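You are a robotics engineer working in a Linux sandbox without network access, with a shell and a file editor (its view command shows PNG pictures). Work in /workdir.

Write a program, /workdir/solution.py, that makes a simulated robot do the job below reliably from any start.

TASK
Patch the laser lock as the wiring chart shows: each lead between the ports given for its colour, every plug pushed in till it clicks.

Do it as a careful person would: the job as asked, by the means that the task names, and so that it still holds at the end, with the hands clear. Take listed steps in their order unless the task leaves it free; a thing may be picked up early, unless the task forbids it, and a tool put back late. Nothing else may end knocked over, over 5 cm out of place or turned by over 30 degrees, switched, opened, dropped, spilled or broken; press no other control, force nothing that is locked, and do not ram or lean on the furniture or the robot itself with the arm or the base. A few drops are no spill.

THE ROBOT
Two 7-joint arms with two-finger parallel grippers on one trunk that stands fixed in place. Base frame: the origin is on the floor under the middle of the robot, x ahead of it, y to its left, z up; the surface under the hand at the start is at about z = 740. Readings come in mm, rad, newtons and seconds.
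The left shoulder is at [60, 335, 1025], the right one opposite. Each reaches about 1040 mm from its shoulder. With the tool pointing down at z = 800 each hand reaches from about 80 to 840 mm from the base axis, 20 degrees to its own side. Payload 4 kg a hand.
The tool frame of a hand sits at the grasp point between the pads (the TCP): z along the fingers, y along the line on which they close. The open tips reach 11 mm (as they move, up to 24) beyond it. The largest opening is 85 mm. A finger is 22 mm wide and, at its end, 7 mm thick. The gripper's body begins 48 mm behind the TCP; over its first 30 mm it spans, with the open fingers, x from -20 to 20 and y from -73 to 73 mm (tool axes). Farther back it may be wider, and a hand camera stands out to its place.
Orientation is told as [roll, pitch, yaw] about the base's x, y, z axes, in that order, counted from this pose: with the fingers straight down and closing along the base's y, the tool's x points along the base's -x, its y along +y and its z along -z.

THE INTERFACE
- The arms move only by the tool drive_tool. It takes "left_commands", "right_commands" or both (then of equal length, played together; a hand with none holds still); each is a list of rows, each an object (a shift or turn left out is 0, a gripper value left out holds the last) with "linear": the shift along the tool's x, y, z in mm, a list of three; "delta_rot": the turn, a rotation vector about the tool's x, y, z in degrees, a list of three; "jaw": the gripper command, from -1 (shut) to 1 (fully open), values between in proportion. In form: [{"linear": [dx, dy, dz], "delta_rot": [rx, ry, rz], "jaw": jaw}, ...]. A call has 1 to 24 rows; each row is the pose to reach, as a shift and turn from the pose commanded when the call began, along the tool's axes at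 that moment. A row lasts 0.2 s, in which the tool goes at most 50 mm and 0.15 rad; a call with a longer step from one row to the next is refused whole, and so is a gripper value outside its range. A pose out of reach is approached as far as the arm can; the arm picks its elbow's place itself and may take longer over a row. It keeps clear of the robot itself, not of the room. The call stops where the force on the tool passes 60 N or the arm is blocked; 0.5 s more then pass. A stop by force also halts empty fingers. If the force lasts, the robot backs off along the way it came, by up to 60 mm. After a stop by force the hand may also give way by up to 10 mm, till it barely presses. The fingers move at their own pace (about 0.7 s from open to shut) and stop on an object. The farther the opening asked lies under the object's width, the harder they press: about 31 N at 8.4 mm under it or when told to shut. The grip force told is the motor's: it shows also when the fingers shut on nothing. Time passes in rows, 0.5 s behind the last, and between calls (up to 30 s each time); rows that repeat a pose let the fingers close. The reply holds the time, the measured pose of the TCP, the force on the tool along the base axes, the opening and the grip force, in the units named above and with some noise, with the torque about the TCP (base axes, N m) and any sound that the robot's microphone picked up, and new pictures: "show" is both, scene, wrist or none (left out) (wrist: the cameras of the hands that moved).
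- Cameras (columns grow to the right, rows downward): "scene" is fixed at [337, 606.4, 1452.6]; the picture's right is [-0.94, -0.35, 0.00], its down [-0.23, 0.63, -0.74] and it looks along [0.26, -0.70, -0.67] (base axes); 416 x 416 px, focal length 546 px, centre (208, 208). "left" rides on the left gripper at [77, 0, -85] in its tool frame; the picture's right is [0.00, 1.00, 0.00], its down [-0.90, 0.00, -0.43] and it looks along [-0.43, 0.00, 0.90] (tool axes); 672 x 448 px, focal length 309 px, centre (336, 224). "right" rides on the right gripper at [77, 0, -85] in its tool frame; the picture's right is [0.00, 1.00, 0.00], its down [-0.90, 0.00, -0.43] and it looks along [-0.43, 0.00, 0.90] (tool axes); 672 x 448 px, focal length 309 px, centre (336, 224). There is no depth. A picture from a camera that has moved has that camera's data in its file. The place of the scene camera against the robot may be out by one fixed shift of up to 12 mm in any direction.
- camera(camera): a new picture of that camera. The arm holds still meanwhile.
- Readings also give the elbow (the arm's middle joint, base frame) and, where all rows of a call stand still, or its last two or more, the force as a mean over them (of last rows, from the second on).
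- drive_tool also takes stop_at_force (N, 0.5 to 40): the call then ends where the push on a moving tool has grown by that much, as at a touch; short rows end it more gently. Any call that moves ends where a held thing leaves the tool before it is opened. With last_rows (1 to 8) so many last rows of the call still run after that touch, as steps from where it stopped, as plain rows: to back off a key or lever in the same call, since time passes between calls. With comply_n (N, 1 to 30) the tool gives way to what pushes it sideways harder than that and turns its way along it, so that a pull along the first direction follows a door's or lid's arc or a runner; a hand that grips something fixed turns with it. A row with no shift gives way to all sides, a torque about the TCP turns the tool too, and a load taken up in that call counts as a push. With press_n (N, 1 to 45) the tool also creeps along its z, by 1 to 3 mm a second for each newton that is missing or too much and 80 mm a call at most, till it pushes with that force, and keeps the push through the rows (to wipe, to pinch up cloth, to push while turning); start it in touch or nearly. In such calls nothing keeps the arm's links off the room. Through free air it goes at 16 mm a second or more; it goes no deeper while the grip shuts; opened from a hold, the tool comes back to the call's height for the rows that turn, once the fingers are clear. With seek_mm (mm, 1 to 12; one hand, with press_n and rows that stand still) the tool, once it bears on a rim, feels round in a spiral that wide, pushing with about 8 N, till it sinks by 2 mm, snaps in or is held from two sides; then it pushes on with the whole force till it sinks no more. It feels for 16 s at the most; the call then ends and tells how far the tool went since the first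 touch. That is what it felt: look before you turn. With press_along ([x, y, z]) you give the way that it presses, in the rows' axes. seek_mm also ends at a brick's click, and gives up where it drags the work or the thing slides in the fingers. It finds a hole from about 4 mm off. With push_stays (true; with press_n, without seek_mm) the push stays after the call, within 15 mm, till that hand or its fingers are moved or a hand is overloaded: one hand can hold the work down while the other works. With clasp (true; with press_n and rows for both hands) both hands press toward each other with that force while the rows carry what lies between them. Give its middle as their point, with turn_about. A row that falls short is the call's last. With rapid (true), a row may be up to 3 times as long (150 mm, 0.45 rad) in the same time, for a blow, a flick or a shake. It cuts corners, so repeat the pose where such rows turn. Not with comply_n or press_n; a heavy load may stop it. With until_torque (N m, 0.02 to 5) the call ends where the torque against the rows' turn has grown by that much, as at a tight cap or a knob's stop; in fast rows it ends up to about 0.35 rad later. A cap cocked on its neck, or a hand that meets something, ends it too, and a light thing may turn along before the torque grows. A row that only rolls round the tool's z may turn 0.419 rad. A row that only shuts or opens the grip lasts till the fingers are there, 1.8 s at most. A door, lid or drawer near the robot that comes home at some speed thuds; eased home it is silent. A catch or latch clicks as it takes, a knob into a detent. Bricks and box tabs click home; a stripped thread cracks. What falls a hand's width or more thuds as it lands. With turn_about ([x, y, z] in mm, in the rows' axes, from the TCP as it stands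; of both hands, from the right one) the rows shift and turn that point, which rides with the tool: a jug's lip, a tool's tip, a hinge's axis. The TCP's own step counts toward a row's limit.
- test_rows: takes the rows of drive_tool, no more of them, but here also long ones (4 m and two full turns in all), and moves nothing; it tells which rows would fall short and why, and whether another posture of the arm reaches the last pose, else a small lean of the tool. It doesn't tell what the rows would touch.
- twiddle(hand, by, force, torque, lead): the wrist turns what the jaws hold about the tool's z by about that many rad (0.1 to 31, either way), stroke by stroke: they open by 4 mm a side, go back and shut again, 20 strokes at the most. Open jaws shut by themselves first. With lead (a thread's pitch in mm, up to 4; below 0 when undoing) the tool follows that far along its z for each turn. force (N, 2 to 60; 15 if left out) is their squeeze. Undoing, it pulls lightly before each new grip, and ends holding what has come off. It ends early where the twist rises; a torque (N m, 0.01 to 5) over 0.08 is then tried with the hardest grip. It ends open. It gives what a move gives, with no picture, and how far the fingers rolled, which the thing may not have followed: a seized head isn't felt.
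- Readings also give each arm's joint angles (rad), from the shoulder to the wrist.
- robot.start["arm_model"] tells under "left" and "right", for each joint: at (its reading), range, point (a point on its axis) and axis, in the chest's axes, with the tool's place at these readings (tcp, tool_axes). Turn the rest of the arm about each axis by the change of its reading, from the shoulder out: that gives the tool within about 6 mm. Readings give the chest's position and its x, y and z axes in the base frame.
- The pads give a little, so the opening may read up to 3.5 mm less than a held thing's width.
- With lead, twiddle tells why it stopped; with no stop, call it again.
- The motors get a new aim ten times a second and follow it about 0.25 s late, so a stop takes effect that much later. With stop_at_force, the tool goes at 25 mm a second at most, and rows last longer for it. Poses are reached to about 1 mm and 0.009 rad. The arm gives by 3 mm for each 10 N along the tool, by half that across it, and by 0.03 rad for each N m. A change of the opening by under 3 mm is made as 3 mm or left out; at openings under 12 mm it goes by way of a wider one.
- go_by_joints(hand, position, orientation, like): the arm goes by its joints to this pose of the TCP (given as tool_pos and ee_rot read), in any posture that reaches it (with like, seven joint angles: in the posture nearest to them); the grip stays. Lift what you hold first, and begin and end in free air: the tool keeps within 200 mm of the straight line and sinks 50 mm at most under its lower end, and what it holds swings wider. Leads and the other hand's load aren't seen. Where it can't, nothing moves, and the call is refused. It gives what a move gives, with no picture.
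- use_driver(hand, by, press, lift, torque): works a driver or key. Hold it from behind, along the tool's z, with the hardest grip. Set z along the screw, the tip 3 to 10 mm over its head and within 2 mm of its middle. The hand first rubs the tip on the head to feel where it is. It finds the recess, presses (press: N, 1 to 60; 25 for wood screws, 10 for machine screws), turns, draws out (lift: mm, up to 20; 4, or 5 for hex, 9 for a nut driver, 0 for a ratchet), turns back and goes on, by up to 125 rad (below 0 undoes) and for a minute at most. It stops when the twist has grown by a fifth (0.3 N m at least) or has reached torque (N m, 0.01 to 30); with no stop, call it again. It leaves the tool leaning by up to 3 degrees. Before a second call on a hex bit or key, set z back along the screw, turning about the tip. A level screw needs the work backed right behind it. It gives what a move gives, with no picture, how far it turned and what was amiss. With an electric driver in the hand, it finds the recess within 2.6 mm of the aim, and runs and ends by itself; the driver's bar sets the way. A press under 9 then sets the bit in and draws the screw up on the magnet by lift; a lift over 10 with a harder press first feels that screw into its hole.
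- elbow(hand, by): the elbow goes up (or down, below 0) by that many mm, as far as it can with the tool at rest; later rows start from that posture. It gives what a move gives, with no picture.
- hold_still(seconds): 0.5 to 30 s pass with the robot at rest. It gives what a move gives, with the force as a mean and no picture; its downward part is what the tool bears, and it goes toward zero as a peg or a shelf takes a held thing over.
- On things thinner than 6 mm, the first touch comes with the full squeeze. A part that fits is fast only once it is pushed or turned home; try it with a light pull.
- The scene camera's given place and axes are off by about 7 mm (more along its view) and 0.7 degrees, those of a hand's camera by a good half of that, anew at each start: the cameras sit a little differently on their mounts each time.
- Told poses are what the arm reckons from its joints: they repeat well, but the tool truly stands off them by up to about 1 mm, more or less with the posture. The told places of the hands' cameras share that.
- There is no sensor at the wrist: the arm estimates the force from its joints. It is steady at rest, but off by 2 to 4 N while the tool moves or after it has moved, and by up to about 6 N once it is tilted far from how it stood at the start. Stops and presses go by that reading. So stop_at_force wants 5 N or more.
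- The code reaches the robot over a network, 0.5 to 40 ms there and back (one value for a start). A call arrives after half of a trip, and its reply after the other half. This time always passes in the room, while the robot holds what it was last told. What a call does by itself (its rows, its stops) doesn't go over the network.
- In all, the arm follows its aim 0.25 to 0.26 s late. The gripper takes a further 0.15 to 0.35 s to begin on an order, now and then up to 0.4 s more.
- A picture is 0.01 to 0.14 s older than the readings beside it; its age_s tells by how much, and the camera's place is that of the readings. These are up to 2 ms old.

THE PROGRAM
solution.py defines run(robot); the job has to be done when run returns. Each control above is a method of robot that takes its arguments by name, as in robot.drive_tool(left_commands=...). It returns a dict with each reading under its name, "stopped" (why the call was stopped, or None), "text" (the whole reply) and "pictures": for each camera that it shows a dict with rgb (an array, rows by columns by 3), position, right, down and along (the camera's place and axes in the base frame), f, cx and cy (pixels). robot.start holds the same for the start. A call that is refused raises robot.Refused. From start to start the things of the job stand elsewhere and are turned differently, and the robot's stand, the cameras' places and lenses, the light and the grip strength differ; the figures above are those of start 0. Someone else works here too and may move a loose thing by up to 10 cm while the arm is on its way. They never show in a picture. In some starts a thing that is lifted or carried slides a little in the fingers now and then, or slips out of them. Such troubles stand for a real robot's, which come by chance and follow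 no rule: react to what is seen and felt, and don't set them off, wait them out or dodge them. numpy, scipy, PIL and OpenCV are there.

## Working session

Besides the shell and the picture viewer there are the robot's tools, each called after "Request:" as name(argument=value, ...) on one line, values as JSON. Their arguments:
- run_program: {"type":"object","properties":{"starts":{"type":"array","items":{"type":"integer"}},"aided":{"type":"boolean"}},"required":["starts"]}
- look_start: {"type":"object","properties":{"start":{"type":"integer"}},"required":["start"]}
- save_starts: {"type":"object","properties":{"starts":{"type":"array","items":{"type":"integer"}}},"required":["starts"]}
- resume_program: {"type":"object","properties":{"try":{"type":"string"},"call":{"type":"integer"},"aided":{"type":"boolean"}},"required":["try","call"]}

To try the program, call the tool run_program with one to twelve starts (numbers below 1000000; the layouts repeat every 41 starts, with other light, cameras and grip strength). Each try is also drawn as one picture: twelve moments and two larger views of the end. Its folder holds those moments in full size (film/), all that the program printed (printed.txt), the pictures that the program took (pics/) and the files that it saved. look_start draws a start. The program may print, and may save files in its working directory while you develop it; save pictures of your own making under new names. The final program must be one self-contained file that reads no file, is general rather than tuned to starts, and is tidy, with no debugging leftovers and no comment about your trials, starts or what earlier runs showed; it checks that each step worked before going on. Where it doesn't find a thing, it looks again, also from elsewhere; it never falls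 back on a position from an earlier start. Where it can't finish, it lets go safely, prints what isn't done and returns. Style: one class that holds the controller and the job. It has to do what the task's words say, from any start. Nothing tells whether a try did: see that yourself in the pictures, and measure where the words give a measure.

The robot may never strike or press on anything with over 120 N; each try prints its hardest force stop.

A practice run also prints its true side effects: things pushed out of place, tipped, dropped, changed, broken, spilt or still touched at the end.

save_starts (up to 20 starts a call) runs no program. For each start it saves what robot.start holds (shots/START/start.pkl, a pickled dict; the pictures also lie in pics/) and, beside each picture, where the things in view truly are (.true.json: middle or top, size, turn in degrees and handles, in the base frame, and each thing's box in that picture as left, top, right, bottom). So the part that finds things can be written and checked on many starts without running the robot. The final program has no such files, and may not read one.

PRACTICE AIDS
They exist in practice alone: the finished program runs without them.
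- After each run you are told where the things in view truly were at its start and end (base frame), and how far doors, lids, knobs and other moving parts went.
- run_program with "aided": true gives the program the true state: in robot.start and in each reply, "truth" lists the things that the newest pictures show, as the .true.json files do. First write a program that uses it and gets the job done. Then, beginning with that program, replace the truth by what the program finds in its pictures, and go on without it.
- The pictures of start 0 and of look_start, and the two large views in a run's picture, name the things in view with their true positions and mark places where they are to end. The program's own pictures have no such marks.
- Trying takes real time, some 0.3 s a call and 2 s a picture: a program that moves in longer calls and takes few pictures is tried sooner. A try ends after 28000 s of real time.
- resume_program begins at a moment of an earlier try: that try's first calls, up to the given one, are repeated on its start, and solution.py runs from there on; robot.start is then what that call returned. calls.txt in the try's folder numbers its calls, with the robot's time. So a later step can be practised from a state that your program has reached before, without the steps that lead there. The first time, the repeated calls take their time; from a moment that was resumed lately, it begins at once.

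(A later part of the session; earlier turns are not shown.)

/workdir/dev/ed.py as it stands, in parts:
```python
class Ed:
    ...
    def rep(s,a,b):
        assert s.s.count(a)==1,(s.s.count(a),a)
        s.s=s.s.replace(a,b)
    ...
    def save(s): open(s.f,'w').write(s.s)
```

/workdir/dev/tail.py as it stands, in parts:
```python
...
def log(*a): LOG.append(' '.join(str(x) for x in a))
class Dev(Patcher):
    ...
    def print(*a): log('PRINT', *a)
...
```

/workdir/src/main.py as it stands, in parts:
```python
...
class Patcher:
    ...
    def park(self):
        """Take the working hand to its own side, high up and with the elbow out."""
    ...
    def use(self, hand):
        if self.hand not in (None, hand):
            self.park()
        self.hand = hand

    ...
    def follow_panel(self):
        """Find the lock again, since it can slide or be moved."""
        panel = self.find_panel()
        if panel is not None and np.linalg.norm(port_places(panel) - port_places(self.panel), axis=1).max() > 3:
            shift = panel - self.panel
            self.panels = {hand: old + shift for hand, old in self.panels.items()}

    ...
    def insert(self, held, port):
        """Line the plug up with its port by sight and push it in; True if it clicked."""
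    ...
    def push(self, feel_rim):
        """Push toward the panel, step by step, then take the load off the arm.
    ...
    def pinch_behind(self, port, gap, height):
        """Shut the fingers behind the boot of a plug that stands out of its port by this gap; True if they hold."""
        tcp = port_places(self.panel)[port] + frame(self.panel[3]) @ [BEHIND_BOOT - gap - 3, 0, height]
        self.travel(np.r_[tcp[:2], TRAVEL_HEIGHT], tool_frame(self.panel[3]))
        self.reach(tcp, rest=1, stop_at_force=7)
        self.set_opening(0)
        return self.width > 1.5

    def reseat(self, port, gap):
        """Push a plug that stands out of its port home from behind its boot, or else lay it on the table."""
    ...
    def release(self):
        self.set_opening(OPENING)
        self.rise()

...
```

```bash
cd /workdir; sed -n 760,1075p src/main.py; cat dev/tail.py; cat dev/build.sh; cat dev/S.sh dev/B.sh
```

```text
                                    + self.strain(self.hand, tcp, tool) ** 2, tcp, tool))
        if not options:
            raise Setback(f"the {plug.colour} lead can't be reached")
        return min(options, key=lambda option: option[0])[1:]

    def choose_pull(self, view, mask, plug, tcp, tool):
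        """The pose to take a pinching hand to from this one, so that the plug comes to lie in the open."""
        axes, options = frame(self.panel[3]), []
        for back, aside, swing in product((0, 30, 60, 90), (-40, -20, 0, 20, 40), (-40, -20, 0, 20, 40)):
            shift = axes @ [-back, aside, 0]
            halfway, there = (make_plug(plug.colour, tcp + share * shift + frame(share * swing) @ (plug.centre - tcp),
                                        frame(share * swing) @ plug.axes) for share in (0.5, 1))
            pose, way = (tcp + shift, frame(swing) @ tool), np.linalg.norm(there.centre - plug.centre)
            cost = (4 * plug_clutter(view, mask, there)[np.abs(STRIPS) < 27].mean()
                    + plug_clutter(view, mask, halfway)[np.abs(STRIPS) < 8].mean()
                    + 0.002 * (way + np.linalg.norm(shift)) + 0.003 * abs(heading(there.axes))
                    + max(0, 16 - self.clearance(*self.grip_pose(there))) / 10 + self.strain(self.hand, *pose) ** 2
                    + 2 * (way < 25) + 5 * (self.clearance(*pose) < 5 or (pose[0] - self.panel[:3]) @ axes[:, 0] < -250))
            options.append((cost, pose))
        return min(options, key=lambda option: option[0])[1]

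    # ------------------------------------------------------------------ handling a plug

    def sight_plug(self, plug, tcp, tool):
        """Look at a plug from this pose, or else from beside it; the plug as it now shows, and the view."""
        for aside in (0, 90, -90):
            self.travel(tcp + aside * tool[:, 1], tool, opening=0)
            view = self.look()
            near = [p for p in find_plugs(view, plug.colour) if np.linalg.norm(p.centre - plug.centre) < 20]
            seen = near[0] if near else fit_plug([view], plug, (3, 3, 0.7, 8, 2))
            if plausible(view, seen):
                return seen, view
        raise Setback(f"the {plug.colour} plug is not where it was seen")

    def hover(self, plug, port, cover, straight):
        """Bring the open fingers just over a plug; they come down shut and part the cords that hang over it.

        They rather come down on the side of the plug's port, so that its lead does not get wound round those cords.
        Parting can drag the plug along; if told so, they come straight down, open.
        """
        tcp, tool = self.grip_pose(plug)
        tcp = tcp + (plug.centre[2] - TABLE + PLUG_RADIUS + 1.5) * UP
        offsets = [v for v in range(-26, 27, 2) if self.clearance(tcp + v * tool[:, 1], tool) > 2]
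        if 0 not in offsets:
            raise Setback(f"there is no room for the fingers at the {plug.colour} plug")
        cover, opening = (0 * cover, OPENING) if straight else (cover, 0)
        toward = (port_places(self.panel)[port] - tcp) @ frame(self.panel[3])[:, 1]
        offset = min(offsets, key=lambda v: cover[np.abs(STRIPS - v) < 11].mean() + 0.002 * abs(v) + 0.03 * (v * toward < 0))
        landing = tcp + (offset * tool[:, 1] if offset else 4 * UP)
        self.travel(np.r_[landing[:2], TRAVEL_HEIGHT], tool, opening)
        if not self.move(landing, tool, stop_at_force=7):
            if self.tcp[2] > landing[2] + 10:
                raise Setback(f"something is in the way over the {plug.colour} plug")
            self.drive(3 * UP)
        if offset:
            self.reach(np.r_[tcp[:2], self.tcp[2]], tool, stop_at_force=7)
        if cover[UNDER_FINGERS].mean() > 0.05:
            self.set_opening(OPENING + 14)
        self.drive(opening=OPENING, rest=3)

    def pick(self, plug, port, straight):
        """Take a plug by its boot; the plug in the tool's frame."""
        ahead = np.r_[(plug.centre + 25 * plug.axes[:, 0])[:2], TRAVEL_HEIGHT]
        plug, above = self.sight_plug(plug, ahead, tool_frame(heading(plug.axes)))
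        self.hover(plug, port, plug_clutter(above, obstacles(above, plug), plug), straight)
        close = self.look()
        nearly = fit_plug([close], plug, (3, 3, 1, 8, 3))
        if nearly.score < 0.5:
            raise Setback(f"the {plug.colour} plug is no longer where it was")
        both = fit_plug([above, close], nearly, (3, 3, 1.5, 5, 6))
        plug = both if np.linalg.norm(nearly.centre - plug.centre) < 3 else nearly
        tcp, tool = self.grip_pose(plug)
        if np.linalg.norm((tcp - self.tcp)[:2]) > 2:
            self.reach(np.r_[tcp[:2], self.tcp[2]], tool, stop_at_force=7)
        self.move(tcp, tool, step=4, rest=1, stop_at_force=7)
        if self.tcp[2] > tcp[2] + 4.5:
            raise Setback(f"something lies under the fingers at the {plug.colour} plug")
        self.set_opening(0)
        if not 11.0 < self.width < 14.5:
            raise Setback(f"the fingers did not close on the {plug.colour} plug alone")
        self.tried.pop()
        held = make_plug(plug.colour, self.tool.T @ (plug.centre - self.tcp) * [1, 0, 1],
                         self.tool.T @ frame(heading(self.tool @ TOOL_DOWN), elevation(plug.axes)))
        if nose_covered(above, plug):
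            self.carry(self.tcp + 2 * UP - 30 * plug.axes[:, 0] * [1, 1, 0], self.tool)
        self.carry(self.tcp + 25 * UP, self.tool, rest=2)
        return self.measure_held(held, self.look())

    def tug(self, plug):
        """Draw a plug that can't be taken where it lies out into the open."""
        plug, view = self.sight_plug(plug, np.r_[plug.centre[:2], TABLE + 230], tool_frame())
        mask = obstacles(view, plug)
        tcp, tool = self.choose_pinch(view, mask, plug)
        self.tugged.append(tcp)
        self.travel(np.r_[tcp[:2], TRAVEL_HEIGHT], tool)
        self.move(tcp + 16 * UP, tool, stop_at_force=7)
        if self.tcp[2] < tcp[2] + 19:
            self.move(tcp - 2 * UP, tool, step=2, stop_at_force=5)
        if self.tcp[2] > tcp[2] + 5:
            raise Setback(f"something lies under the fingers at the {plug.colour} lead")
        self.set_opening(0)
        if self.width < 1.0:
            raise Setback(f"the fingers missed the {plug.colour} lead")
        self.drive(6 * UP, rest=2)
        if not self.move(*self.choose_pull(view, mask, plug, self.tcp, tool), stop_at_force=7):
            raise Setback(f"the {plug.colour} lead is caught")
        self.release()

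    def measure_held(self, held, view):
        """How the plug now sits in the fingers, in the tool's frame."""
        tcp, tool = self.tcp, self.tool
        plug = fit_plug([view], make_plug(held.colour, tcp + tool @ held.centre, tool @ held.axes), (3, 2, 0.7, 0.4, 8))
        if self.width < 10 or plug.score < 0.4:
            raise Setback(f"the {held.colour} plug slipped in the fingers")
        return make_plug(held.colour, tool.T @ (plug.centre - tcp), tool.T @ plug.axes, plug.score)

    def carry(self, tcp, tool, **options):
        """Move with a plug in the hand, stopping if its cord snags."""
        if not self.move(tcp, tool, stop_at_force=10, **options):
            raise Setback("the plug could not be carried on")

    def aim(self, held, tip):
        """The pose that holds the plug square to the panel with its pin's tip at this place."""
        axes = frame(self.panel[3])
        tool = axes @ held.axes.T
        return tip - PIN_TIP * axes[:, 0] - tool @ held.centre, tool

    def bring(self, held, port):
        """Carry the plug over the other leads to the front of its port."""
        inward = frame(self.panel[3])[:, 0]
        place = port_places(self.panel)[port]
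        tcp, tool = self.aim(held, place - 28 * inward)
        height = tcp[2] + CARRY_HEIGHT - place[2]
        retreat = max(0.0, (self.tcp - tcp) @ inward)
        self.carry(np.r_[self.tcp[:2], height], self.tool)
        if retreat > 5:
            self.carry(self.tcp - (retreat + 5) * inward, self.tool)
        self.carry(np.r_[tcp[:2], height], tool)
        self.carry(tcp, tool, rest=3)

    def insert(self, held, port):
        """Line the plug up with its port by sight and push it in; True if it clicked."""
        axes = frame(self.panel[3])
        view = self.look()
        held = self.measure_held(held, view)
        ports, pixels = match_holes(view, self.panel, 4.0)
        place = port_places(self.panel)[port]
        if port in ports:
            # The hole lies on its line of sight, as near as can be to where it was expected.
            place = on_plane(view, pixels[ports.index(port)], place, UP - 0.3 * axes[:, 0])
        elif self.ports_shown(view) < 2:
            raise Setback(f"{PORT_NAMES[port]} does not show where it was")
        for left, up in ((0, 0), (0, 2.5), (0, -2.5), (2.5, 0), (-2.5, 0), (0, 5), (0, -5)):
            tcp, tool = self.aim(held, place + axes @ [-5, left, up])
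            if self.clearance(tcp + 13 * axes[:, 0], tool) < 0.5:
                raise Setback(f"the {held.colour} plug sits badly in the fingers")
            self.carry(tcp, tool, within=0.8, rest=2)
            outcome = self.push(feel_rim=True)
            if outcome != "rim":
                return outcome == "click"
        raise Setback(f"the {held.colour} plug did not find its way into {PORT_NAMES[port]}")

    def push(self, feel_rim):
        """Push toward the panel, step by step, then take the load off the arm.

        Tells "click", "rim" if the pin stands on the port's rim and gives no way, or else "short".
        """
        axes = frame(self.panel[3])
        start, idle, step, touch, outcome = self.tcp, self.force, 6 * axes[:, 0], None, "short"
        for _ in range(18):
            went_on = self.drive(step, step=2, rest=2)
            depth, (load, *sideways) = (self.tcp - start) @ axes[:, 0], (idle - self.force) @ axes
            if touch is None and load > 4:
                touch = depth, load
            if "snap" in str(self.now.get("heard", "")):
                outcome = "click"
            elif feel_rim and touch and load > touch[1] + 10 and depth - touch[0] < 0.06 * (load - touch[1]):
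                outcome = "rim"
            if outcome != "short" or depth > 17 or load > HARDEST_PUSH or not went_on:
                break
            step = axes @ np.r_[3.0, -0.1 * np.array(sideways)]
        self.drive(self.tcp - self.commanded[self.hand][0] + 0.5 * axes[:, 0], step=5, rest=2)
        return outcome

    def pinch_behind(self, port, gap, height):
        """Shut the fingers behind the boot of a plug that stands out of its port by this gap; True if they hold."""
        tcp = port_places(self.panel)[port] + frame(self.panel[3]) @ [BEHIND_BOOT - gap - 3, 0, height]
        self.travel(np.r_[tcp[:2], TRAVEL_HEIGHT], tool_frame(self.panel[3]))
        self.reach(tcp, rest=1, stop_at_force=7)
        self.set_opening(0)
        return self.width > 1.5

    def reseat(self, port, gap):
        """Push a plug that stands out of its port home from behind its boot, or else lay it on the table."""
        self.filled.discard(port)
        if gap > 7:
            self.pinch_behind(port, min(gap, 8), 0)
        elif self.pinch_behind(port, gap, 15) and self.push(feel_rim=False) == "click":
            self.filled.add(port)
            self.release()
            return
        self.let_go()
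        self.follow_panel()

    def release(self):
        self.set_opening(OPENING)
        self.rise()

    def let_go(self):
        """Lay down what the hand holds, or just open it, and lift it clear."""
        if 1.5 < self.width < OPENING - 4 and self.tcp[2] > TABLE + 30:
            self.move(np.minimum(self.tcp, self.before_panel(100, self.tcp[1], 400)), stop_at_force=15)
            self.move(np.r_[self.tcp[:2], TABLE + FINGER_TIP + 5], step=10, stop_at_force=6)
        self.release()

    # ------------------------------------------------------------------ the whole job

    def seat_gap(self, view, port):
        """How far the plug in a port stands out from home, or None if no plug of its colour shows there."""
        axes = frame(self.panel[3])
        home = port_places(self.panel)[port] - KNURL_FRONT * axes[:, 0]
        plug = fit_plug([view], make_plug(self.wired[port], home - 3 * axes[:, 0], axes), (8, 2, 0.1, 5, 2))
        gap, aside, _ = (home - plug.centre) @ axes
        return gap if plug.score > 0.35 and abs(aside) < 8 and gap < 20 else None

    def inspect(self, ports):
        """Look whether these ports have their plugs, and see to those that stand out; True if all are home."""
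        middle = port_places(self.panel)[ports, 1].mean()
        self.travel(self.before_panel(25, middle, 150), tool_frame(), opening=FULL_OPENING)
        view = self.look()
        holes = match_holes(view, self.panel, 3.0)[0]
        if self.ports_shown(view) < 3:
            raise Setback("the ports do not show where they were")
        for port in ports:
            gap = self.seat_gap(view, port)
            if gap is None:
                # Only an open hole proves a port empty; a plug that clicked may be hidden by a cord.
                if port in holes:
                    self.filled.discard(port)
            elif gap < (4 if port in self.filled else 2):
                self.filled.add(port)
            else:
                self.reseat(port, gap)
                return False
        return self.filled.issuperset(ports)

    def inspect_all(self):
        ports = sorted(self.wired)
        return all([self.inspect(ports[:4]), self.inspect(ports[4:])])

    def patch_one(self):
        """Put one more plug into its port, or else make one easier to take."""
        plugs = self.survey()
        if not plugs:
            self.inspect_all()
            return
        plug, port, hand = self.choose(plugs)
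        self.use(hand)
        attempt = self.failures(plug) % 3
        self.tried.append(plug)
        if (attempt == 1 and plug.clutter > 0.02) or self.clearance(*self.grip_pose(plug)) < 3:
            self.tug(plug)
            return
        held = self.pick(plug, port, straight=attempt == 2)
        self.bring(held, port)
        if self.insert(held, port):
            self.filled.add(port)
        self.release()
        if port not in self.filled:
            self.follow_panel()
            self.inspect([port])

    def prepare(self):
        """Find the lock, read the chart and calibrate both hands."""
        self.use("right")
        panel = self.find_panel()
        if panel is None:
            raise Setback("the lock's ports were not found")
        self.panels[self.hand] = panel
        if not self.wiring:
            self.read_chart()
        for hand in ("right", "left"):
            self.use(hand)
            self.calibrate(self.panels["right"])
        self.prepared = True

    def run(self):
        for self.hand in SIDE:
            self.trust_readings()
            self.park()
        done = False
        for _ in range(ROUNDS):
            try:
                if self.prepared:
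                    self.follow_panel()
                else:
                    self.prepare()
                if len(self.filled) < len(self.wired):
                    self.patch_one()
                elif done := self.inspect_all():
                    break
            except Setback as setback:
                print(f"Trying again: {setback}.")
                self.let_go()
        self.park()
        if not done:
            missing = [PORT_NAMES[port] for port in sorted(self.wired) if port not in self.filled]
            print("Not done:", "no plug is home in " + ", ".join(missing) if missing else "the patching was not confirmed")


def run(robot):
    Patcher(robot).run()


# ===== development wrapper (not part of the final program) =====
import pickle, traceback
np.set_printoptions(suppress=True, precision=1, linewidth=200)
LOG = []
def log(*a): LOG.append(' '.join(str(x) for x in a))
class Dev(Patcher):
    truth = []
    def __init__(s, robot):
        super().__init__(robot); s.D = []; s.depth = 0; s.calls = 0
        for name in ('drive_tool', 'camera', 'go_by_joints', 'elbow', 'hold_still'):
            def wrap(f, name=name):
                def g(**kw):
                    s.calls += 1
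                    o = f(**kw)
                    if 'truth' in o and name == 'camera': s.truth = o['truth']
                    if name == 'camera': s.lastpic = o['pictures'][kw['camera']]
                    else:
                        h = s.hand
                        ex = [l for l in o['text'].split('\n') if not l.startswith(('left', 'right', 'chest', 'time'))]
                        log(f"      #{s.calls} {name[:5]} {h[0]} t{o['time_s']} p{o[h+'_tool_pos']} r{np.degrees(o[h+'_ee_rot'])} F{np.array(o.get(h+'_mean force',o[h+'_contact_force']))} w{o[h+'_width']} q{np.array(o[h+'_joint angles'])}", *ex)
                    return o
                return g
            setattr(s, '_' + name, wrap(getattr(robot, name)))
        s.robot = SimpleNamespace(start=robot.start, Refused=robot.Refused, test_rows=robot.test_rows, **{n: getattr(s, '_' + n) for n in ('drive_tool', 'camera', 'go_by_joints', 'elbow', 'hold_still')})
    def look(s):
        v = super().look()
        import sys
        log(f'      #{s.calls} LOOK {sys._getframe(1).f_code.co_name}')
        s.D.append(dict(call=s.calls, tag=sys._getframe(1).f_code.co_name, hand=s.hand, pic={k: x for k, x in s.lastpic.items() if k != 'rgb'}, truth=s.truth, tool=(s.tcp, s.tool), width=s.width, mount=s.mounts[s.hand].copy(), panel=s.panels.get(s.hand), filled=set(s.filled)))
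        return v
    def err(s, colour, c, A):
        T = [t for t in s.truth if t['name'] == colour + ' plug']
        if not T: return ''
        t = min(T, key=lambda t: np.linalg.norm(c - t['centre']))
        return f"| truth {t['centre']} yaw {t['yaw']+90} tilt {t['tilt']} err {c - t['centre']}"
    def desc(s, p): return f"{p.colour} {p.centre} yaw {heading(p.axes):.0f} pitch {elevation(p.axes):.1f} score {p.score:.2f} {getattr(p,'clutter',0):.3f} {s.err(p.colour, p.centre, p.axes)}"
    def calibrate(s, *a):
        super().calibrate(*a); m = s.mounts[s.hand]
        ch = [t for t in s.truth if 'chassis' in t['name']]
        log('CAL', s.hand, s.panel, m[:3], np.degrees(m[3:]), *([s.panel[:3] - np.r_[np.array(ch[0]['centre'][:2]) - 66 * frame(ch[0]['yaw'] + 90)[:2, 0], 782]] if ch else []))
    def survey(s, *a):
        P = super().survey(*a)
        for p in P: log('   seen', s.desc(p))
        return P
    def choose(s, *a):
        o = super().choose(*a); log('CHOOSE', s.desc(o[0]), *o[1:], f'#{s.calls}'); return o
    def measure_held(s, held, view):
        o = super().measure_held(held, view)
        log('  HELD', o.centre, f'tilt {elevation(TOOL_DOWN @ o.axes):.1f}', 'prior', held.centre, s.desc(make_plug(o.colour, s.tcp + s.tool @ o.centre, s.tool @ o.axes, o.score))); return o
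    def tug(s, *a):
        log('  TUG'); return super().tug(*a)
    def follow_panel(s):
        old = s.panel.copy(); super().follow_panel()
        if np.abs(s.panel - old).max() > 0: log('  FOLLOW', s.panel - old)
    def find_panel(s):
        c = len(s.D); o = super().find_panel()
        if s.prepared: log('  f' .upper() + (f'{len(s.D)-c}/{np.linalg.norm(port_places(o) - port_places(s.panel), axis=1).max():.1f}' if o is not None else 'NONE'))
        return o
    def pinch_behind(s, *a):
        o = super().pinch_behind(*a); log(f'  PINCH{s.width:.0f}'); return o
    def seat_gap(s, view, port):
        o = super().seat_gap(view, port); log('  G' + str(port) + ':' + ('None' if o is None else f'{o:.1f}')); return o
    def reseat(s, *a):
        log('  PRESS'); return super().reseat(*a)
    def read_chart(s):
        super().read_chart(); log('  WIRING', 'ok' if s.wiring == {"yellow": [1, 4], "blue": [2, 3], "green": [5, 7], "red": [6, 8]} else s.wiring)
    def push(s, *a, **k):
        log('  PUSH'); o = super().push(*a, **k); log('  PUSHED', o); return o
def run(robot):
    global print
    real = print
    def print(*a): log('PRINT', *a)
    d = Dev(robot)
    try: d.run()
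    except Exception: log('EXC', traceback.format_exc()); real(traceback.format_exc()[-400:])
    finally:
        open('log.txt', 'w').write('\n'.join(LOG) + '\n'); pickle.dump(d.D, open('D.pkl', 'wb'))
        real(len(d.filled), 'filled; t', d.now['time_s'], '; notes', sum(l.startswith('PRINT') for l in LOG))
cd /workdir; cat src/main.py dev/tail.py $1 > solution.py; python3 -m py_compile solution.py && python3 -m pyflakes src/main.py 2>/dev/null
cd /workdir; python3 dev/sum.py $1 | sed 's/ F1\/[01]\.[0-9]//g; s/ s1.00//; s/ c0.0[01]//; s/something lies under the fingers/UNDER/' | cut -c1-200
# brief digest: only the lines with something unusual
cd /workdir; bash dev/S.sh $1 | grep -E "^==|!|STOP|TUG|SHORT|RIM|FOLLOW|F1/|FNONE|F[2-5]/|EXC|THUD|F(2[6-9]|[3-9][0-9]) |WIRING [^o]|G[0-9]:(None|[3-9]|-[2-9])" | sed -E 's/ G[0-9]:-?[0-2]\.[0-9]//g'
```

```bash
cd /workdir; ls runs | tail -12; bash dev/S.sh 023 | head -120
```

```text
020_start15
021_start17
022_start9
023_start18
023_start20
023_start21
023_start22
023_start24
023_start25
023_start26
023_start28
023_start29
== 023_start18
 WIRING ok
 #29 g[421, -247] y13 ->5r H(-7,23,-9) H(-8,24,-6) F23 adv12 ok
 #61 r[448, -198] y-7 c0.02 ->8r H(-6,22,-10) H(-6,23,-10) F18 adv9 ok
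 #92 g[449, -305] y-53 ->7r H(-7,21,-16) H(-8,22,-15) F23 adv10 ok
 #122 y[456, 30] y-3 s0.99 ->1r H(-6,23,-9) H(-8,24,-8) F20 adv12 ok
 #153 r[462, -129] y19 c0.14 ->6r H(-5,22,-9) H(-6,23,-3) F25 adv11 ok
 #184 y[452, -38] y-15 c0.11 ->4r H(-6,23,-11) H(-7,25,-10) F16 adv9 ok
 #215 b[447, 131] y-10 ->3l H(-5,22,-10) H(-7,24,-6) F18 adv11 ok
 #246 b[461, 189] y42 ->2l H(-6,23,-9) H(-6,23,-7) F23 adv10 ok G1:-0.1 G2:-1.0 G3:-0.4 G4:1.0 G5:0.1 G6:-0.1 G7:0.1 G8:0.6
== 023_start20
 WIRING ok
 #29 r[419, -178] y31 ->8r H(-6,23,-10) H(-6,23,-9) F18 adv9 ok
 #59 r[386, -119] y34 ->6r H(-6,23,-11) H(-6,23,-9) F25 adv9 ok
 #89 g[434, -312] y8 ->5r H(-6,22,-9) H(-7,23,-7) F26 adv11 ok
 #120 g[447, -368] y-45 ->7r H(-6,25,-17) H(-7,27,-15) F16 adv10 ok
 #149 y[441, -34] y21 ->4r H(-7,22,-9) H(-7,23,-9) F24 adv10 ok
 #179 y[417, 29] y22 ->1r H(-6,22,-12) H(-7,24,-8) F26 adv10 ok
 #210 b[370, 85] y-20 ->3l H(-7,22,-10) H(-7,23,-8) F22 adv9 ok
 #241 b[398, 141] y41 ->2l H(-7,22,-11) H(-8,24,-6) F20 adv11 ok G1:-0.2 G2:-0.6 G3:-0.3 G4:0.1 G5:0.1 G6:0.1 G7:0.2 G8:0.7
== 023_start21
 WIRING ok
 #29 b[464, 207] y-7 ->3l H(-6,22,-10) H(-7,24,-7) F21 adv11 ok
 #59 b[476, 274] y11 ->2l H(-7,23,-10) H(-8,24,-7) F23 adv11 ok
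 #90 y[426, 114] y-5 ->1l STOP#97 H(-6,22,-12) H(-8,23,-11) F19 adv9 ok
 #119 y[425, 52] y-54 ->4l H(-5,21,-13) H(-6,22,-10) F11 adv8 ok
 #146 g[450, -132] y-6 ->5r H(-6,21,-10) H(-7,22,-9) F12 adv8 ok
 #175 g[451, -189] y-60 ->7r H(-6,22,-10) H(-8,23,-8) F18 adv9 ok
 #204 r[476, -60] y6 ->8r H(-5,22,-10) H(-6,23,-9) F16 adv9 ok
 #234 r[469, 7] y6 ->6r H(-6,22,-9) H(-6,23,-8) F16 adv8 ok G1:0.6 G2:0.5 G3:0.5 G4:0.5 G5:0.6 G6:0.5 G7:0.4 G8:0.9
== 023_start22
 WIRING ok
 #29 b[348, 100] y-33 ->3l H(-7,23,-9) H(-8,24,-6) F30 adv11 ok
 #61 b[392, 160] y26 ->2l H(-6,22,-11) H(-6,23,-4) F25 adv12 ok
 #93 y[411, 7] y0 ->1l H(-6,22,-10) H(-7,23,-9) F23 adv11 ok
 #123 y[414, -56] y-35 ->4l H(-6,21,-12) H(-6,22,-11) F24 adv9 ok
 #153 g[410, -210] y22 ->5r H(-6,23,-9) H(-7,24,-7) F24 adv11 ok
 #185 r[396, -158] y-6 ->8r H(-6,23,-9) H(-7,24,-8) F18 adv10 ok
 #214 g[441, -263] y-43 ->7r H(-6,22,-15) H(-8,23,-10) F22 adv10 ok
 #244 r[406, -88] y7 ->6r H(-6,23,-10) H(-7,24,-10) F25 adv10 ok G1:0.6 G2:0.6 G3:0.6 G4:0.5 G5:-0.1 G6:-0.7 G7:-0.3 G8:-0.1
== 023_start24
 WIRING ok
 #29 g[412, -219] y-27 ->5r H(-6,22,-12) H(-6,23,-10) F19 adv9 ok
 #59 r[426, -139] y1 ->8r H(-5,23,-11) H(-6,24,-10) F14 adv8 ok
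 #87 g[388, -271] y-70 ->7r H(-6,22,-14) H(-6,22,-12) F19 adv9 ok
 #118 r[425, -71] y1 c0.03 ->6r H(-6,22,-11) H(-7,23,-9) F19 adv10 ok
 #147 y[392, 10] y2 ->4r H(-5,21,-12) H(-5,21,-11) F16 adv8 ok
 #175 b[400, 161] y39 ->3l H(-7,23,-10) H(-9,24,-8) F20 adv10 ok
 #206 b[366, 216] y47 ->2l H(-7,22,-11) H(-9,24,-8) F29 adv12 ok
 #238 y[379, 70] y14 ->1l H(-6,21,-12) H(-8,22,-10) F14 adv8 ok G1:0.0 G2:-0.1 G3:0.1 G4:-0.1 G5:1.7 G6:1.7 G7:1.8 G8:2.8
== 023_start25
 WIRING ok
 #29 y[527, 40] y37 ->4l H(-7,22,-12) H(-8,23,-9) F25 adv11 ok
 #61 b[437, 149] y-9 s0.80 ->3l H(-6,22,-11) H(-7,23,-8) F23 adv10 ok
 #91 y[486, 94] y36 ->1l H(-7,22,-11) H(-8,23,-9) F14 adv9 ok
 #119 b[455, 216] y62 ->2l H(-7,22,-10) H(-10,23,-8) F21 adv10 ok
 #149 r[478, -47] y31 ->6l H(-5,22,-11) H(-7,23,-8) F14 adv9 ok
 #178 g[500, -182] y-4 ->5r H(-6,21,-13) H(-6,22,-10) F21 adv9 ok
 #208 r[511, -104] y24 ->8r H(-6,22,-10) H(-7,22,-10) F25 adv10 ok
 #238 g[498, -241] y-57 ->7r H(-5,22,-10) H(-5,22,-9) F21 adv9 ok G1:0.1 G2:0.1 G3:0.5 G4:0.4 G5:0.4 G6:1.2 G7:-0.1 G8:0.3
== 023_start26
 WIRING ok
 #29 y[492, 124] y17 ->1l H(-7,22,-8) H(-8,23,-8) F20 adv10 ok
 #59 y[531, 54] y25 ->4l H(-6,22,-10) H(-7,22,-10) F14 adv9 ok
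 #87 b[512, 251] y12 ->2l H(-6,22,-9) H(-7,23,-7) F24 adv11 ok
 #117 r[489, -54] y-33 ->8r H(-7,21,-10) H(-8,22,-8) F21 adv12 ok
 #148 r[541, -5] y-36 ->6r H(-6,21,-18) H(-6,21,-14) F27 adv12 SHORT G6:0.4
 #186 b[529, 185] y59 ->3l H(-7,22,-10) H(-8,24,-6) F26 adv11 ok
 #218 g[510, -200] y-27 ->5r H(-7,21,-10) H(-8,22,-8) F17 adv9 ok
 #249 g[485, -255] y-59 ->7r H(-8,22,-6) H(-8,23,-1) F27 adv13 ok G1:0.9 G2:0.4 G3:-0.1 G4:0.5 G5:-0.2 G6:0.8 G7:-1.4 G8:-0.9
== 023_start28
 WIRING ok
 #29 y[415, 77] y-13 ->4l H(-5,22,-12) H(-7,23,-10) F19 adv8 ok
 #58 b[364, 166] y-19 ->3l H(-6,23,-8) H(-7,24,-6) F30 adv12 ok
 #90 y[433, 144] y-3 ->1l H(-5,22,-12) H(-6,22,-10) F19 adv8 ok
 #119 b[391, 230] y28 ->2l H(-5,22,-12) H(-5,23,-9) F16 adv9 ok
 #148 g[393, -182] y10 ->5r H(-6,24,-11) H(-7,25,-8) F20 adv11 ok
 #179 r[411, -84] y28 c0.05 ->8r H(-6,22,-12) H(-6,23,-11) F20 adv9 ok
 #208 g[416, -237] y-61 ->7r H(-6,25,-23) H(-7,26,-22) F15 adv12 ok
 #237 r[379, -25] y27 c0.11 ->6r H(-6,22,-12) H(-7,23,-11) F12 adv9 ok G1:-0.9 G2:-0.7 G3:-0.8 G4:-0.0 G5:0.5 G6:0.3 G7:0.4 G8:0.6
== 023_start29
 WIRING ok
 #29 y[387, 56] y0 s0.93 ->4l H(-6,21,-10) H(-6,22,-10) F16 adv8 ok
 #58 b[421, 158] y3 ->3l H(-6,22,-9) H(-7,23,-8) F17 adv10 ok
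 #87 y[390, 125] y37 s0.93 ->1l H(-6,21,-11) H(-8,22,-11) F19 adv9 ok
 #116 b[420, 221] y36 ->2l H(-7,22,-9) H(-8,23,-7) F24 adv11 ok
 #146 g[358, -229] y21 ->7l H(-6,22,-10) H(-7,23,-10) F15 adv10 ok
 #175 r[373, -90] y-16 ->8r H(-6,22,-11) H(-7,23,-9) F19 adv9 ok
 #205 r[396, -27] y27 ->6r H(-6,22,-10) H(-7,23,-8) F16 adv9 ok
 #236 g[331, -135] y62 s0.80 c0.27 ->5r STOP#245 STOP#247 !#247 the plug could not be carried on.
 #255 g[329, -148] y72 s0.76 c0.31 ->5l STOP#265 !#265 UNDER at the green plug.
 #271 g[329, -150] y76 s0.77 c0.29 ->5l TUG STOP#276
 #285 g[316, -189] y89 ->5l H(-7,22,-10) H(-8,22,-8) F22 adv10 ok G1:0.4 G2:0.3 G3:0.4 G4:0.4 G5:-0.4 G6:0.4 G7:1.0 G8:0.3
```

```bash
cd /workdir; d=$(ls -d runs/023_start26*); ls $d; grep -n -B3 -A22 "#13[89] \|#14[0-9] " $d/log.txt | sed 's/ q\[.*\]//' | cut -c1-200 | head -60; cat $d/printed.txt
```

```text
D.pkl
calls.txt
film
film.png
log.txt
pics
printed.txt
solution.py
186-      #135 drive r t225.2 p[581.7, -159.8, 804.7] r[ 0.1 -7.9  1.4] F[-1.8 -0.7 -1.1] w12.8
187-      #136 drive r t226.6 p[583.9, -160.2, 804.8] r[ 0.1 -7.8  1.5] F[-5.  -2.5  1.6] w12.8
188-      #137 drive r t227.8 p[584.6, -159.9, 804.9] r[ 0.  -7.5  1.5] F[-10.1  -4.1   3.2] w12.8
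189:      #138 drive r t229.2 p[584.8, -159.9, 805.1] r[ 0.  -7.1  1.6] F[-13.2  -3.1   2.2] w12.8
190:      #139 drive r t230.4 p[586.0, -160.2, 804.7] r[-0.1 -6.8  1.7] F[-16.7  -3.1   1.9] w12.8
191:      #140 drive r t231.8 p[587.1, -159.9, 804.2] r[-0.1 -6.5  1.9] F[-20.8  -2.2   0.5] w12.8
192:      #141 drive r t233.1 p[591.2, -160.2, 803.7] r[ 0.  -6.6  1.8] F[-17.6  -0.5  -0.8] w12.8 heard: snap
193:      #142 drive r t234.3 p[591.1, -160.0, 803.0] r[ 0.  -7.7  1.4] F[-2.8 -0.3 -0.9] w12.8
194-  PUSHED click
195:      #143 drive r t235.9 p[591.7, -160.4, 803.6] r[ 0.  -7.7  1.4] F[ 0.1  0.3 -1.1] w22.9
196:      #144 drive r t237.2 p[592.0, -160.3, 890.3] r[ 0.1 -7.8  1.4] F[ 0.7 -0.1 -1.7] w22.9
197:      #145 drive r t239.7 p[400.7, 0.2, 979.7] r[  0.2 -35.1  -0.2] F[-0.2 -0.1 -0.4] w85.1
198:      #146 LOOK find_panel
199-  F1/1.0
200:      #147 drive r t241.8 p[552.2, 1.8, 1009.6] r[ 0.1  0.  -0.2] F[ 0.3 -0.8 -0.5] w23.2
201:      #148 LOOK survey
202-   seen red [541.   -5.4 746.5] yaw -36 pitch -0.0 score 1.00 0.015 
203-   seen green [ 481.6 -258.4  746.5] yaw -27 pitch 0.3 score 1.00 0.000 
204-   seen green [ 511.8 -199.4  746.5] yaw -27 pitch 0.1 score 1.00 0.000 
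205-   seen blue [531.9 181.6 746.6] yaw 45 pitch -0.1 score 1.00 0.192 
206-CHOOSE red [541.   -5.4 746.5] yaw -36 pitch -0.0 score 1.00 0.015  6 right #148
207:      #149 drive r t243.9 p[561.1, -20.8, 890.1] r[ -0.2   0.  -36.2] F[ 0.8  1.  -0.6] w0.0
208-      #150 LOOK sight_plug
209-      #151 drive r t245.3 p[534.1, -1.7, 889.8] r[  0.2 -10.1 -35. ] F[ 0.3  0.1 -1.1] w0.0
210-      #152 drive r t250.0 p[533.5, -1.2, 783.7] r[  0.1 -10.1 -35. ] F[ 0.7 -0.7  0. ] w0.0
211-      #153 drive r t251.7 p[533.5, -1.4, 784.7] r[  0.1 -10.1 -35. ] F[ 0.5 -0.1  0. ] w22.9
212-      #154 LOOK pick
213-      #155 drive r t252.6 p[536.6, -3.2, 785.0] r[  0.1 -10.  -34. ] F[ 0.9  0.2 -0.3] w22.9
214-      #156 drive r t254.3 p[536.7, -2.9, 766.2] r[  0.1 -10.1 -34. ] F[ 0.8 -0.1 -0.2] w22.9
215-      #157 drive r t255.8 p[536.8, -2.9, 766.5] r[  0.1 -10.1 -34. ] F[0.5 0.1 0.2] w12.8
216-      #158 drive r t257.7 p[537.2, -3.4, 791.0] r[  0.1 -10.1 -34. ] F[ 1.4  0.2 -0.6] w12.8
217-      #159 LOOK pick
218-  HELD [-5.7 -0.6 21.2] tilt -17.7 prior [-4.9 -0.  21.1] red [544.6  -9.1 771.1] yaw -34 pitch -7.6 score 1.00 0.000 
219-      #160 drive r t260.1 p[536.9, -3.3, 836.9] r[  0.1 -10.1 -34. ] F[ 0.7 -0.2 -0.7] w12.8
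220-      #161 drive r t263.4 p[549.0, -67.0, 836.6] r[ -0.1 -17.5   0.4] F[ 0.8 -0.5 -0.3] w12.8
221-      #162 drive r t265.9 p[548.7, -67.2, 802.4] r[ -0.1 -17.5   0.4] F[ 0.8  0.2 -1. ] w12.8
222-      #163 LOOK insert
223-  HELD [-6.  -0.2 21.1] tilt -13.9 prior [-5.7 -0.6 21.2] red [560.8 -67.3 784.1] yaw -0 pitch 3.6 score 0.70 0.000 
224-      #164 drive r t267.9 p[572.7, -67.3, 802.3] r[  0.  -14.2   1. ] F[ 1.2 -0.4  0. ] w12.8
225-      #165 drive r t269.0 p[572.8, -67.3, 802.5] r[  0.  -14.2   1. ] F[ 1.3 -0.3 -0. ] w12.8
226-  PUSH
227-      #166 drive r t270.5 p[579.0, -68.5, 803.0] r[  0.  -13.7   1.1] F[-0.   0.6 -0.7] w12.8
228-      #167 drive r t271.8 p[582.3, -68.2, 802.9] r[  0.  -13.7   1.1] F[-0.3  0.9 -0.4] w12.8
229-      #168 drive r t273.1 p[584.8, -67.9, 801.5] r[  0.  -13.4   1.1] F[-1.1 -0.2 -3.4] w12.8
8 filled; t 461.9 ; notes 0
```

```bash
cd /workdir; d=runs/023_start26; grep -A40 "#165 drive" $d/log.txt | sed 's/ q\[.*\]//' | cut -c1-200; cat $d/calls.txt | sed -n 160,180p | cut -c1-200
```

```text
      #165 drive r t269.0 p[572.8, -67.3, 802.5] r[  0.  -14.2   1. ] F[ 1.3 -0.3 -0. ] w12.8
  PUSH
      #166 drive r t270.5 p[579.0, -68.5, 803.0] r[  0.  -13.7   1.1] F[-0.   0.6 -0.7] w12.8
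      #167 drive r t271.8 p[582.3, -68.2, 802.9] r[  0.  -13.7   1.1] F[-0.3  0.9 -0.4] w12.8
      #168 drive r t273.1 p[584.8, -67.9, 801.5] r[  0.  -13.4   1.1] F[-1.1 -0.2 -3.4] w12.8
      #169 drive r t274.4 p[586.0, -67.9, 801.4] r[ -0.1 -13.3   1.1] F[-4.3 -0.8 -2.3] w12.8
      #170 drive r t275.7 p[586.3, -67.8, 801.4] r[ -0.1 -13.1   1.1] F[-9.3 -2.5 -1. ] w12.8
      #171 drive r t277.0 p[586.7, -67.8, 801.6] r[ -0.3 -12.8   1.1] F[-14.8  -3.9   1.1] w12.8
      #172 drive r t278.3 p[587.1, -67.7, 801.7] r[ -0.4 -12.6   1.2] F[-18.6  -5.5   1.9] w12.8
      #173 drive r t279.6 p[588.4, -67.9, 801.4] r[ -0.3 -12.5   1.4] F[-21.9  -4.8   1.5] w12.8
      #174 drive r t280.9 p[588.5, -67.9, 801.5] r[ -0.4 -12.2   1.4] F[-27.2  -6.3   3.4] w12.8
      #175 drive r t282.2 p[591.5, -67.9, 800.6] r[ -0.4 -12.1   1.5] F[-26.7  -4.5  -0.1] w12.8
      #176 drive r t283.7 p[591.3, -68.0, 800.0] r[  0.  -13.5   1. ] F[-2.7 -0.9 -3.6] w12.8
  PUSHED short
      #177 drive r t286.0 p[591.3, -67.9, 800.0] r[  0.  -13.5   0.9] F[-0.2 -0.9 -1.3] w22.9
      #178 drive r t287.5 p[592.0, -67.9, 890.8] r[  0.1 -14.    1. ] F[ 0.9 -0.2 -1.7] w22.9
      #179 drive r t289.8 p[400.6, -0.4, 980.5] r[  0.2 -34.8   0.1] F[-0.7 -0.1 -0.8] w85.1
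      #180 LOOK find_panel
  F1/0.9
      #181 drive r t291.9 p[588.4, -68.5, 890.1] r[-0.1  0.   0.2] F[ 1.2 -0.2 -1.1] w85.1
      #182 LOOK inspect
  G6:0.4
      #183 drive r t294.3 p[400.3, -0.3, 981.0] r[  0.2 -34.9  -0.2] F[ 0.2 -0.4 -0.8] w85.1
      #184 LOOK find_panel
  F1/1.0
      #185 drive r t296.4 p[552.1, 1.9, 1010.3] r[ 0.  -0.1  0.1] F[ 0.5 -0.3 -0.4] w22.9
      #186 LOOK survey
   seen green [ 481.5 -258.4  746.4] yaw -27 pitch 0.1 score 1.00 0.001 
   seen green [ 511.7 -199.2  746.5] yaw -27 pitch 0.1 score 1.00 0.000 
   seen blue [529.1 185.3 746.5] yaw 59 pitch -0.2 score 1.00 0.001 
CHOOSE blue [529.1 185.3 746.5] yaw 59 pitch -0.2 score 1.00 0.001  3 left #186
      #187 go_by r t300.4 p[449.7, -400.1, 1030.6] r[ 0.  -0.2  0.2] F[-0.6  0.3 -0.8] w22.9
      #188 drive l t302.9 p[540.5, 206.7, 889.2] r[ 0.4  0.1 58.9] F[-0.3 -0.3 -0.2] w0.0
      #189 LOOK sight_plug
      #190 drive l t304.3 p[521.3, 176.8, 890.4] r[  0. -10.  59.] F[-1.1 -0.  -0.2] w0.0
      #191 drive l t309.1 p[521.4, 176.6, 784.0] r[  0.1 -10.   59. ] F[-1.2 -0.2  0. ] w0.0
      #192 drive l t311.0 p[521.4, 176.6, 783.9] r[  0.1 -10.   59.5] F[-1.  -0.1 -0.2] w22.9
      #193 LOOK pick
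      #194 drive l t312.9 p[521.1, 176.8, 765.9] r[  0.1 -10.   59. ] F[-0.6  0.2  0.4] w22.9
      #195 drive l t314.4 p[521.1, 176.8, 766.0] r[  0.1 -10.   59. ] F[-0.6  0.2  0.5] w12.8
      #196 drive l t316.3 p[521.2, 176.8, 791.3] r[  0. -10.  59.] F[-0.7 -0.6 -1.2] w12.8
160 260.1 s drive_tool
161 263.4 s drive_tool
162 265.9 s drive_tool
163 265.9 s camera
164 267.9 s drive_tool
165 269.0 s drive_tool
166 270.5 s drive_tool
167 271.8 s drive_tool
168 273.1 s drive_tool
169 274.4 s drive_tool
170 275.7 s drive_tool
171 277.0 s drive_tool
172 278.3 s drive_tool
173 279.6 s drive_tool
174 280.9 s drive_tool
175 282.2 s drive_tool
176 283.7 s drive_tool
177 286.0 s drive_tool
178 287.5 s drive_tool
179 289.8 s drive_tool
180 289.8 s camera
```

View /workdir/runs/023_start26/film.png

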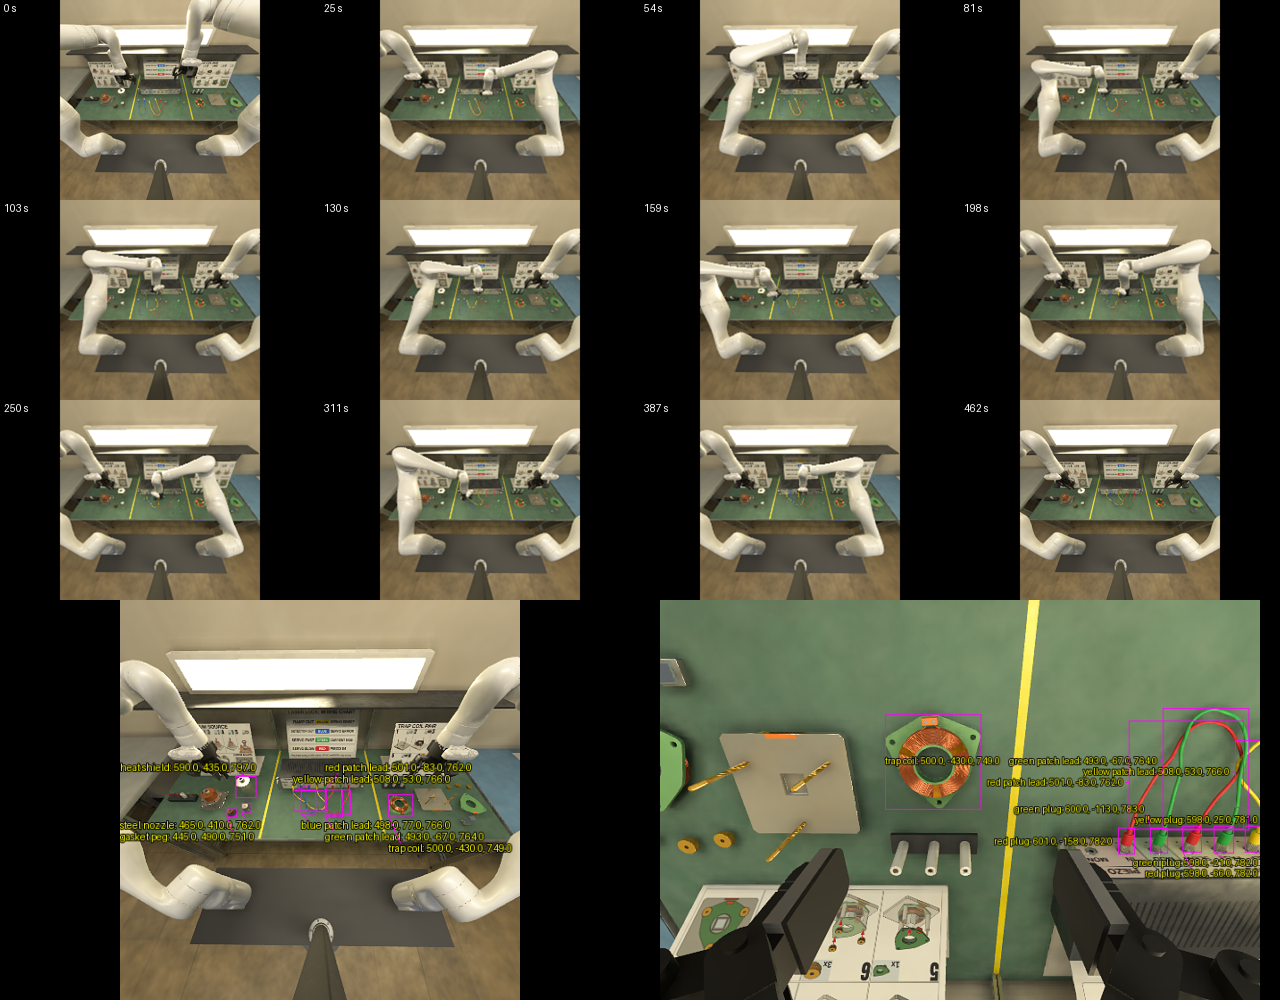

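```bash
cd /workdir; cat dev/resume.py; cat dev/ed.py; grep -h -o "heard: .*" runs/0{14,15,16,17,18,19,20,21,22,23}*/log.txt | sort | uniq -c; python3 - <<'E'
import glob,re
# snaps outside a push
for f in sorted(glob.glob('/workdir/runs/0[12]*/log.txt')):
    L=open(f).read().split('\n'); inp=False
    for i,l in enumerate(L):
        if l.strip()=='PUSH': inp=True
        if 'PUSHED' in l:
            inp=False
            if 'snap' in L[i-1]: print('late',f,L[i-1][:20],l)
        if 'snap' in l and not inp and any('PUSHED' in x for x in L): print('outside',f,l[:60])
E
```

```text
# ===== resume helper: restores the controller's state from an earlier run's D.pkl =====
class Dev(Dev):
    def run(s):
        def when(run, call): return float([l for l in open(f'/workdir/runs/{run}/calls.txt') if l.split()[0] == str(call)][0].split()[1])
        RUN, CALL = min(STATES, key=lambda rc: abs(when(*rc) - s.now['time_s']))
        D = pickle.load(open(f'/workdir/runs/{RUN}/D.pkl', 'rb')); D = [d for d in D if d['call'] <= CALL]
        for d in D:
            if d['panel'] is not None: s.panels[d['hand']] = d['panel']; s.mounts[d['hand']] = d['mount']
        s.filled = set(D[-1]['filled']); s.wiring = {"red": [6, 8], "green": [5, 7], "blue": [2, 3], "yellow": [1, 4]}; s.prepared = True
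        super().run()
class Ed:
    def __init__(s,f='/workdir/src/main.py'): s.f=f; s.s=open(f).read()
    def rep(s,a,b):
        assert s.s.count(a)==1,(s.s.count(a),a)
        s.s=s.s.replace(a,b)
    def between(s,a,b,new):
        assert s.s.count(a)==1,(s.s.count(a),a)
        i=s.s.index(a); j=s.s.index(b,i+1)
        s.s=s.s[:i]+new+s.s[j:]
    def save(s): open(s.f,'w').write(s.s)
    147 heard: snap
     19 heard: thud
```

```bash
cd /workdir; python3 - <<'E'
import sys; sys.path.insert(0,'dev')
from ed import Ed
e=Ed()
e.rep('''            elif gap < (4 if port in self.filled else 2):
                self.filled.add(port)
            else:
                self.reseat(port, gap)
''','''            elif gap > 4 or port not in self.filled:
                self.reseat(port, gap)
''')
e.rep('''"""Look whether these ports have their plugs, and see to those that stand out; True if all are home."""''','''"""Look whether these ports have their plugs, and see to those that have not clicked home; True if all have."""''')
e.save()
E
cp dev/resume.py /tmp/r.py; cat >> /tmp/r.py <<'E'
STATES=[('023_start26',178)]
class Dev(Dev):
    def run(s):
        super().run()
        for hand, port in (('right', 8), ('left', 1), ('left', 4)):
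            s.use(hand); s.follow_panel()
            log('SLIDETEST', port)
            if s.pinch_behind(port, 0, 15): s.push(feel_rim=False)
            s.release(); s.follow_panel()
        s.park()
E
bash dev/build.sh /tmp/r.py
```

```text
(no output)
```

Request:
resume_program(try="023_start26", call=178)

```text
start 26: the program ran to its end; ended at 852 s after 348 calls; force stops 0; side effects: none; picture: runs/024_start26/film.png
truly, at the start (base frame, mm): yellow patch lead middle [412.0, 53.0, 744.0]; yellow plug middle [495.0, 126.0, 746.0], turned -74.0 degrees; yellow plug middle [533.0, 60.0, 746.0], turned -69.0 degrees; blue patch lead middle [415.0, 197.0, 743.0]; blue plug middle [515.0, 252.0, 746.0], turned -78.0 degrees; blue plug middle [529.0, 187.0, 746.0], turned -78.0 degrees; green patch lead middle [402.0, -179.0, 743.0]; green plug middle [515.0, -199.0, 746.0], turned -117.0 degrees; green plug middle [485.0, -258.0, 746.0], turned -117.0 degrees; red patch lead middle [414.0, 26.0, 745.0]; red plug middle [529.0, 1.0, 747.0], turned -115.0 degrees; red plug middle [493.0, -52.0, 746.0], turned -121.0 degrees; steel nozzle middle [465.0, 410.0, 762.0], turned -90.0 degrees; heat shield middle [590.0, 435.0, 797.0], turned -90.0 degrees; nozzle gasket middle [445.0, 490.0, 759.0], turned -90.0 degrees; gasket peg middle [445.0, 490.0, 751.0], turned -90.0 degrees
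truly, at the end (base frame, mm): yellow patch lead middle [523.0, 65.0, 767.0]; yellow plug middle [619.0, 167.0, 782.0], turned -88.0 degrees; yellow plug middle [617.0, 30.0, 782.0], turned -91.0 degrees; blue patch lead middle [517.0, 92.0, 767.0]; blue plug middle [618.0, 121.0, 781.0], turned -89.0 degrees; blue plug middle [617.0, 76.0, 782.0], turned -92.0 degrees; green patch lead middle [510.0, -45.0, 766.0]; green plug middle [616.0, -16.0, 781.0], turned -92.0 degrees; green plug middle [614.0, -108.0, 781.0], turned -91.0 degrees; red patch lead middle [532.0, -61.0, 773.0]; red plug middle [615.0, -62.0, 782.0], turned 87.0 degrees; red plug middle [614.0, -153.0, 782.0], turned -93.0 degrees; steel nozzle middle [465.0, 410.0, 762.0], turned -90.0 degrees; heat shield middle [590.0, 435.0, 797.0], turned -90.0 degrees; trap coil middle [500.0, -430.0, 749.0], turned -86.0 degrees; gasket peg middle [445.0, 490.0, 751.0], turned -90.0 degrees
8 filled; t 851.7 ; notes 7
```

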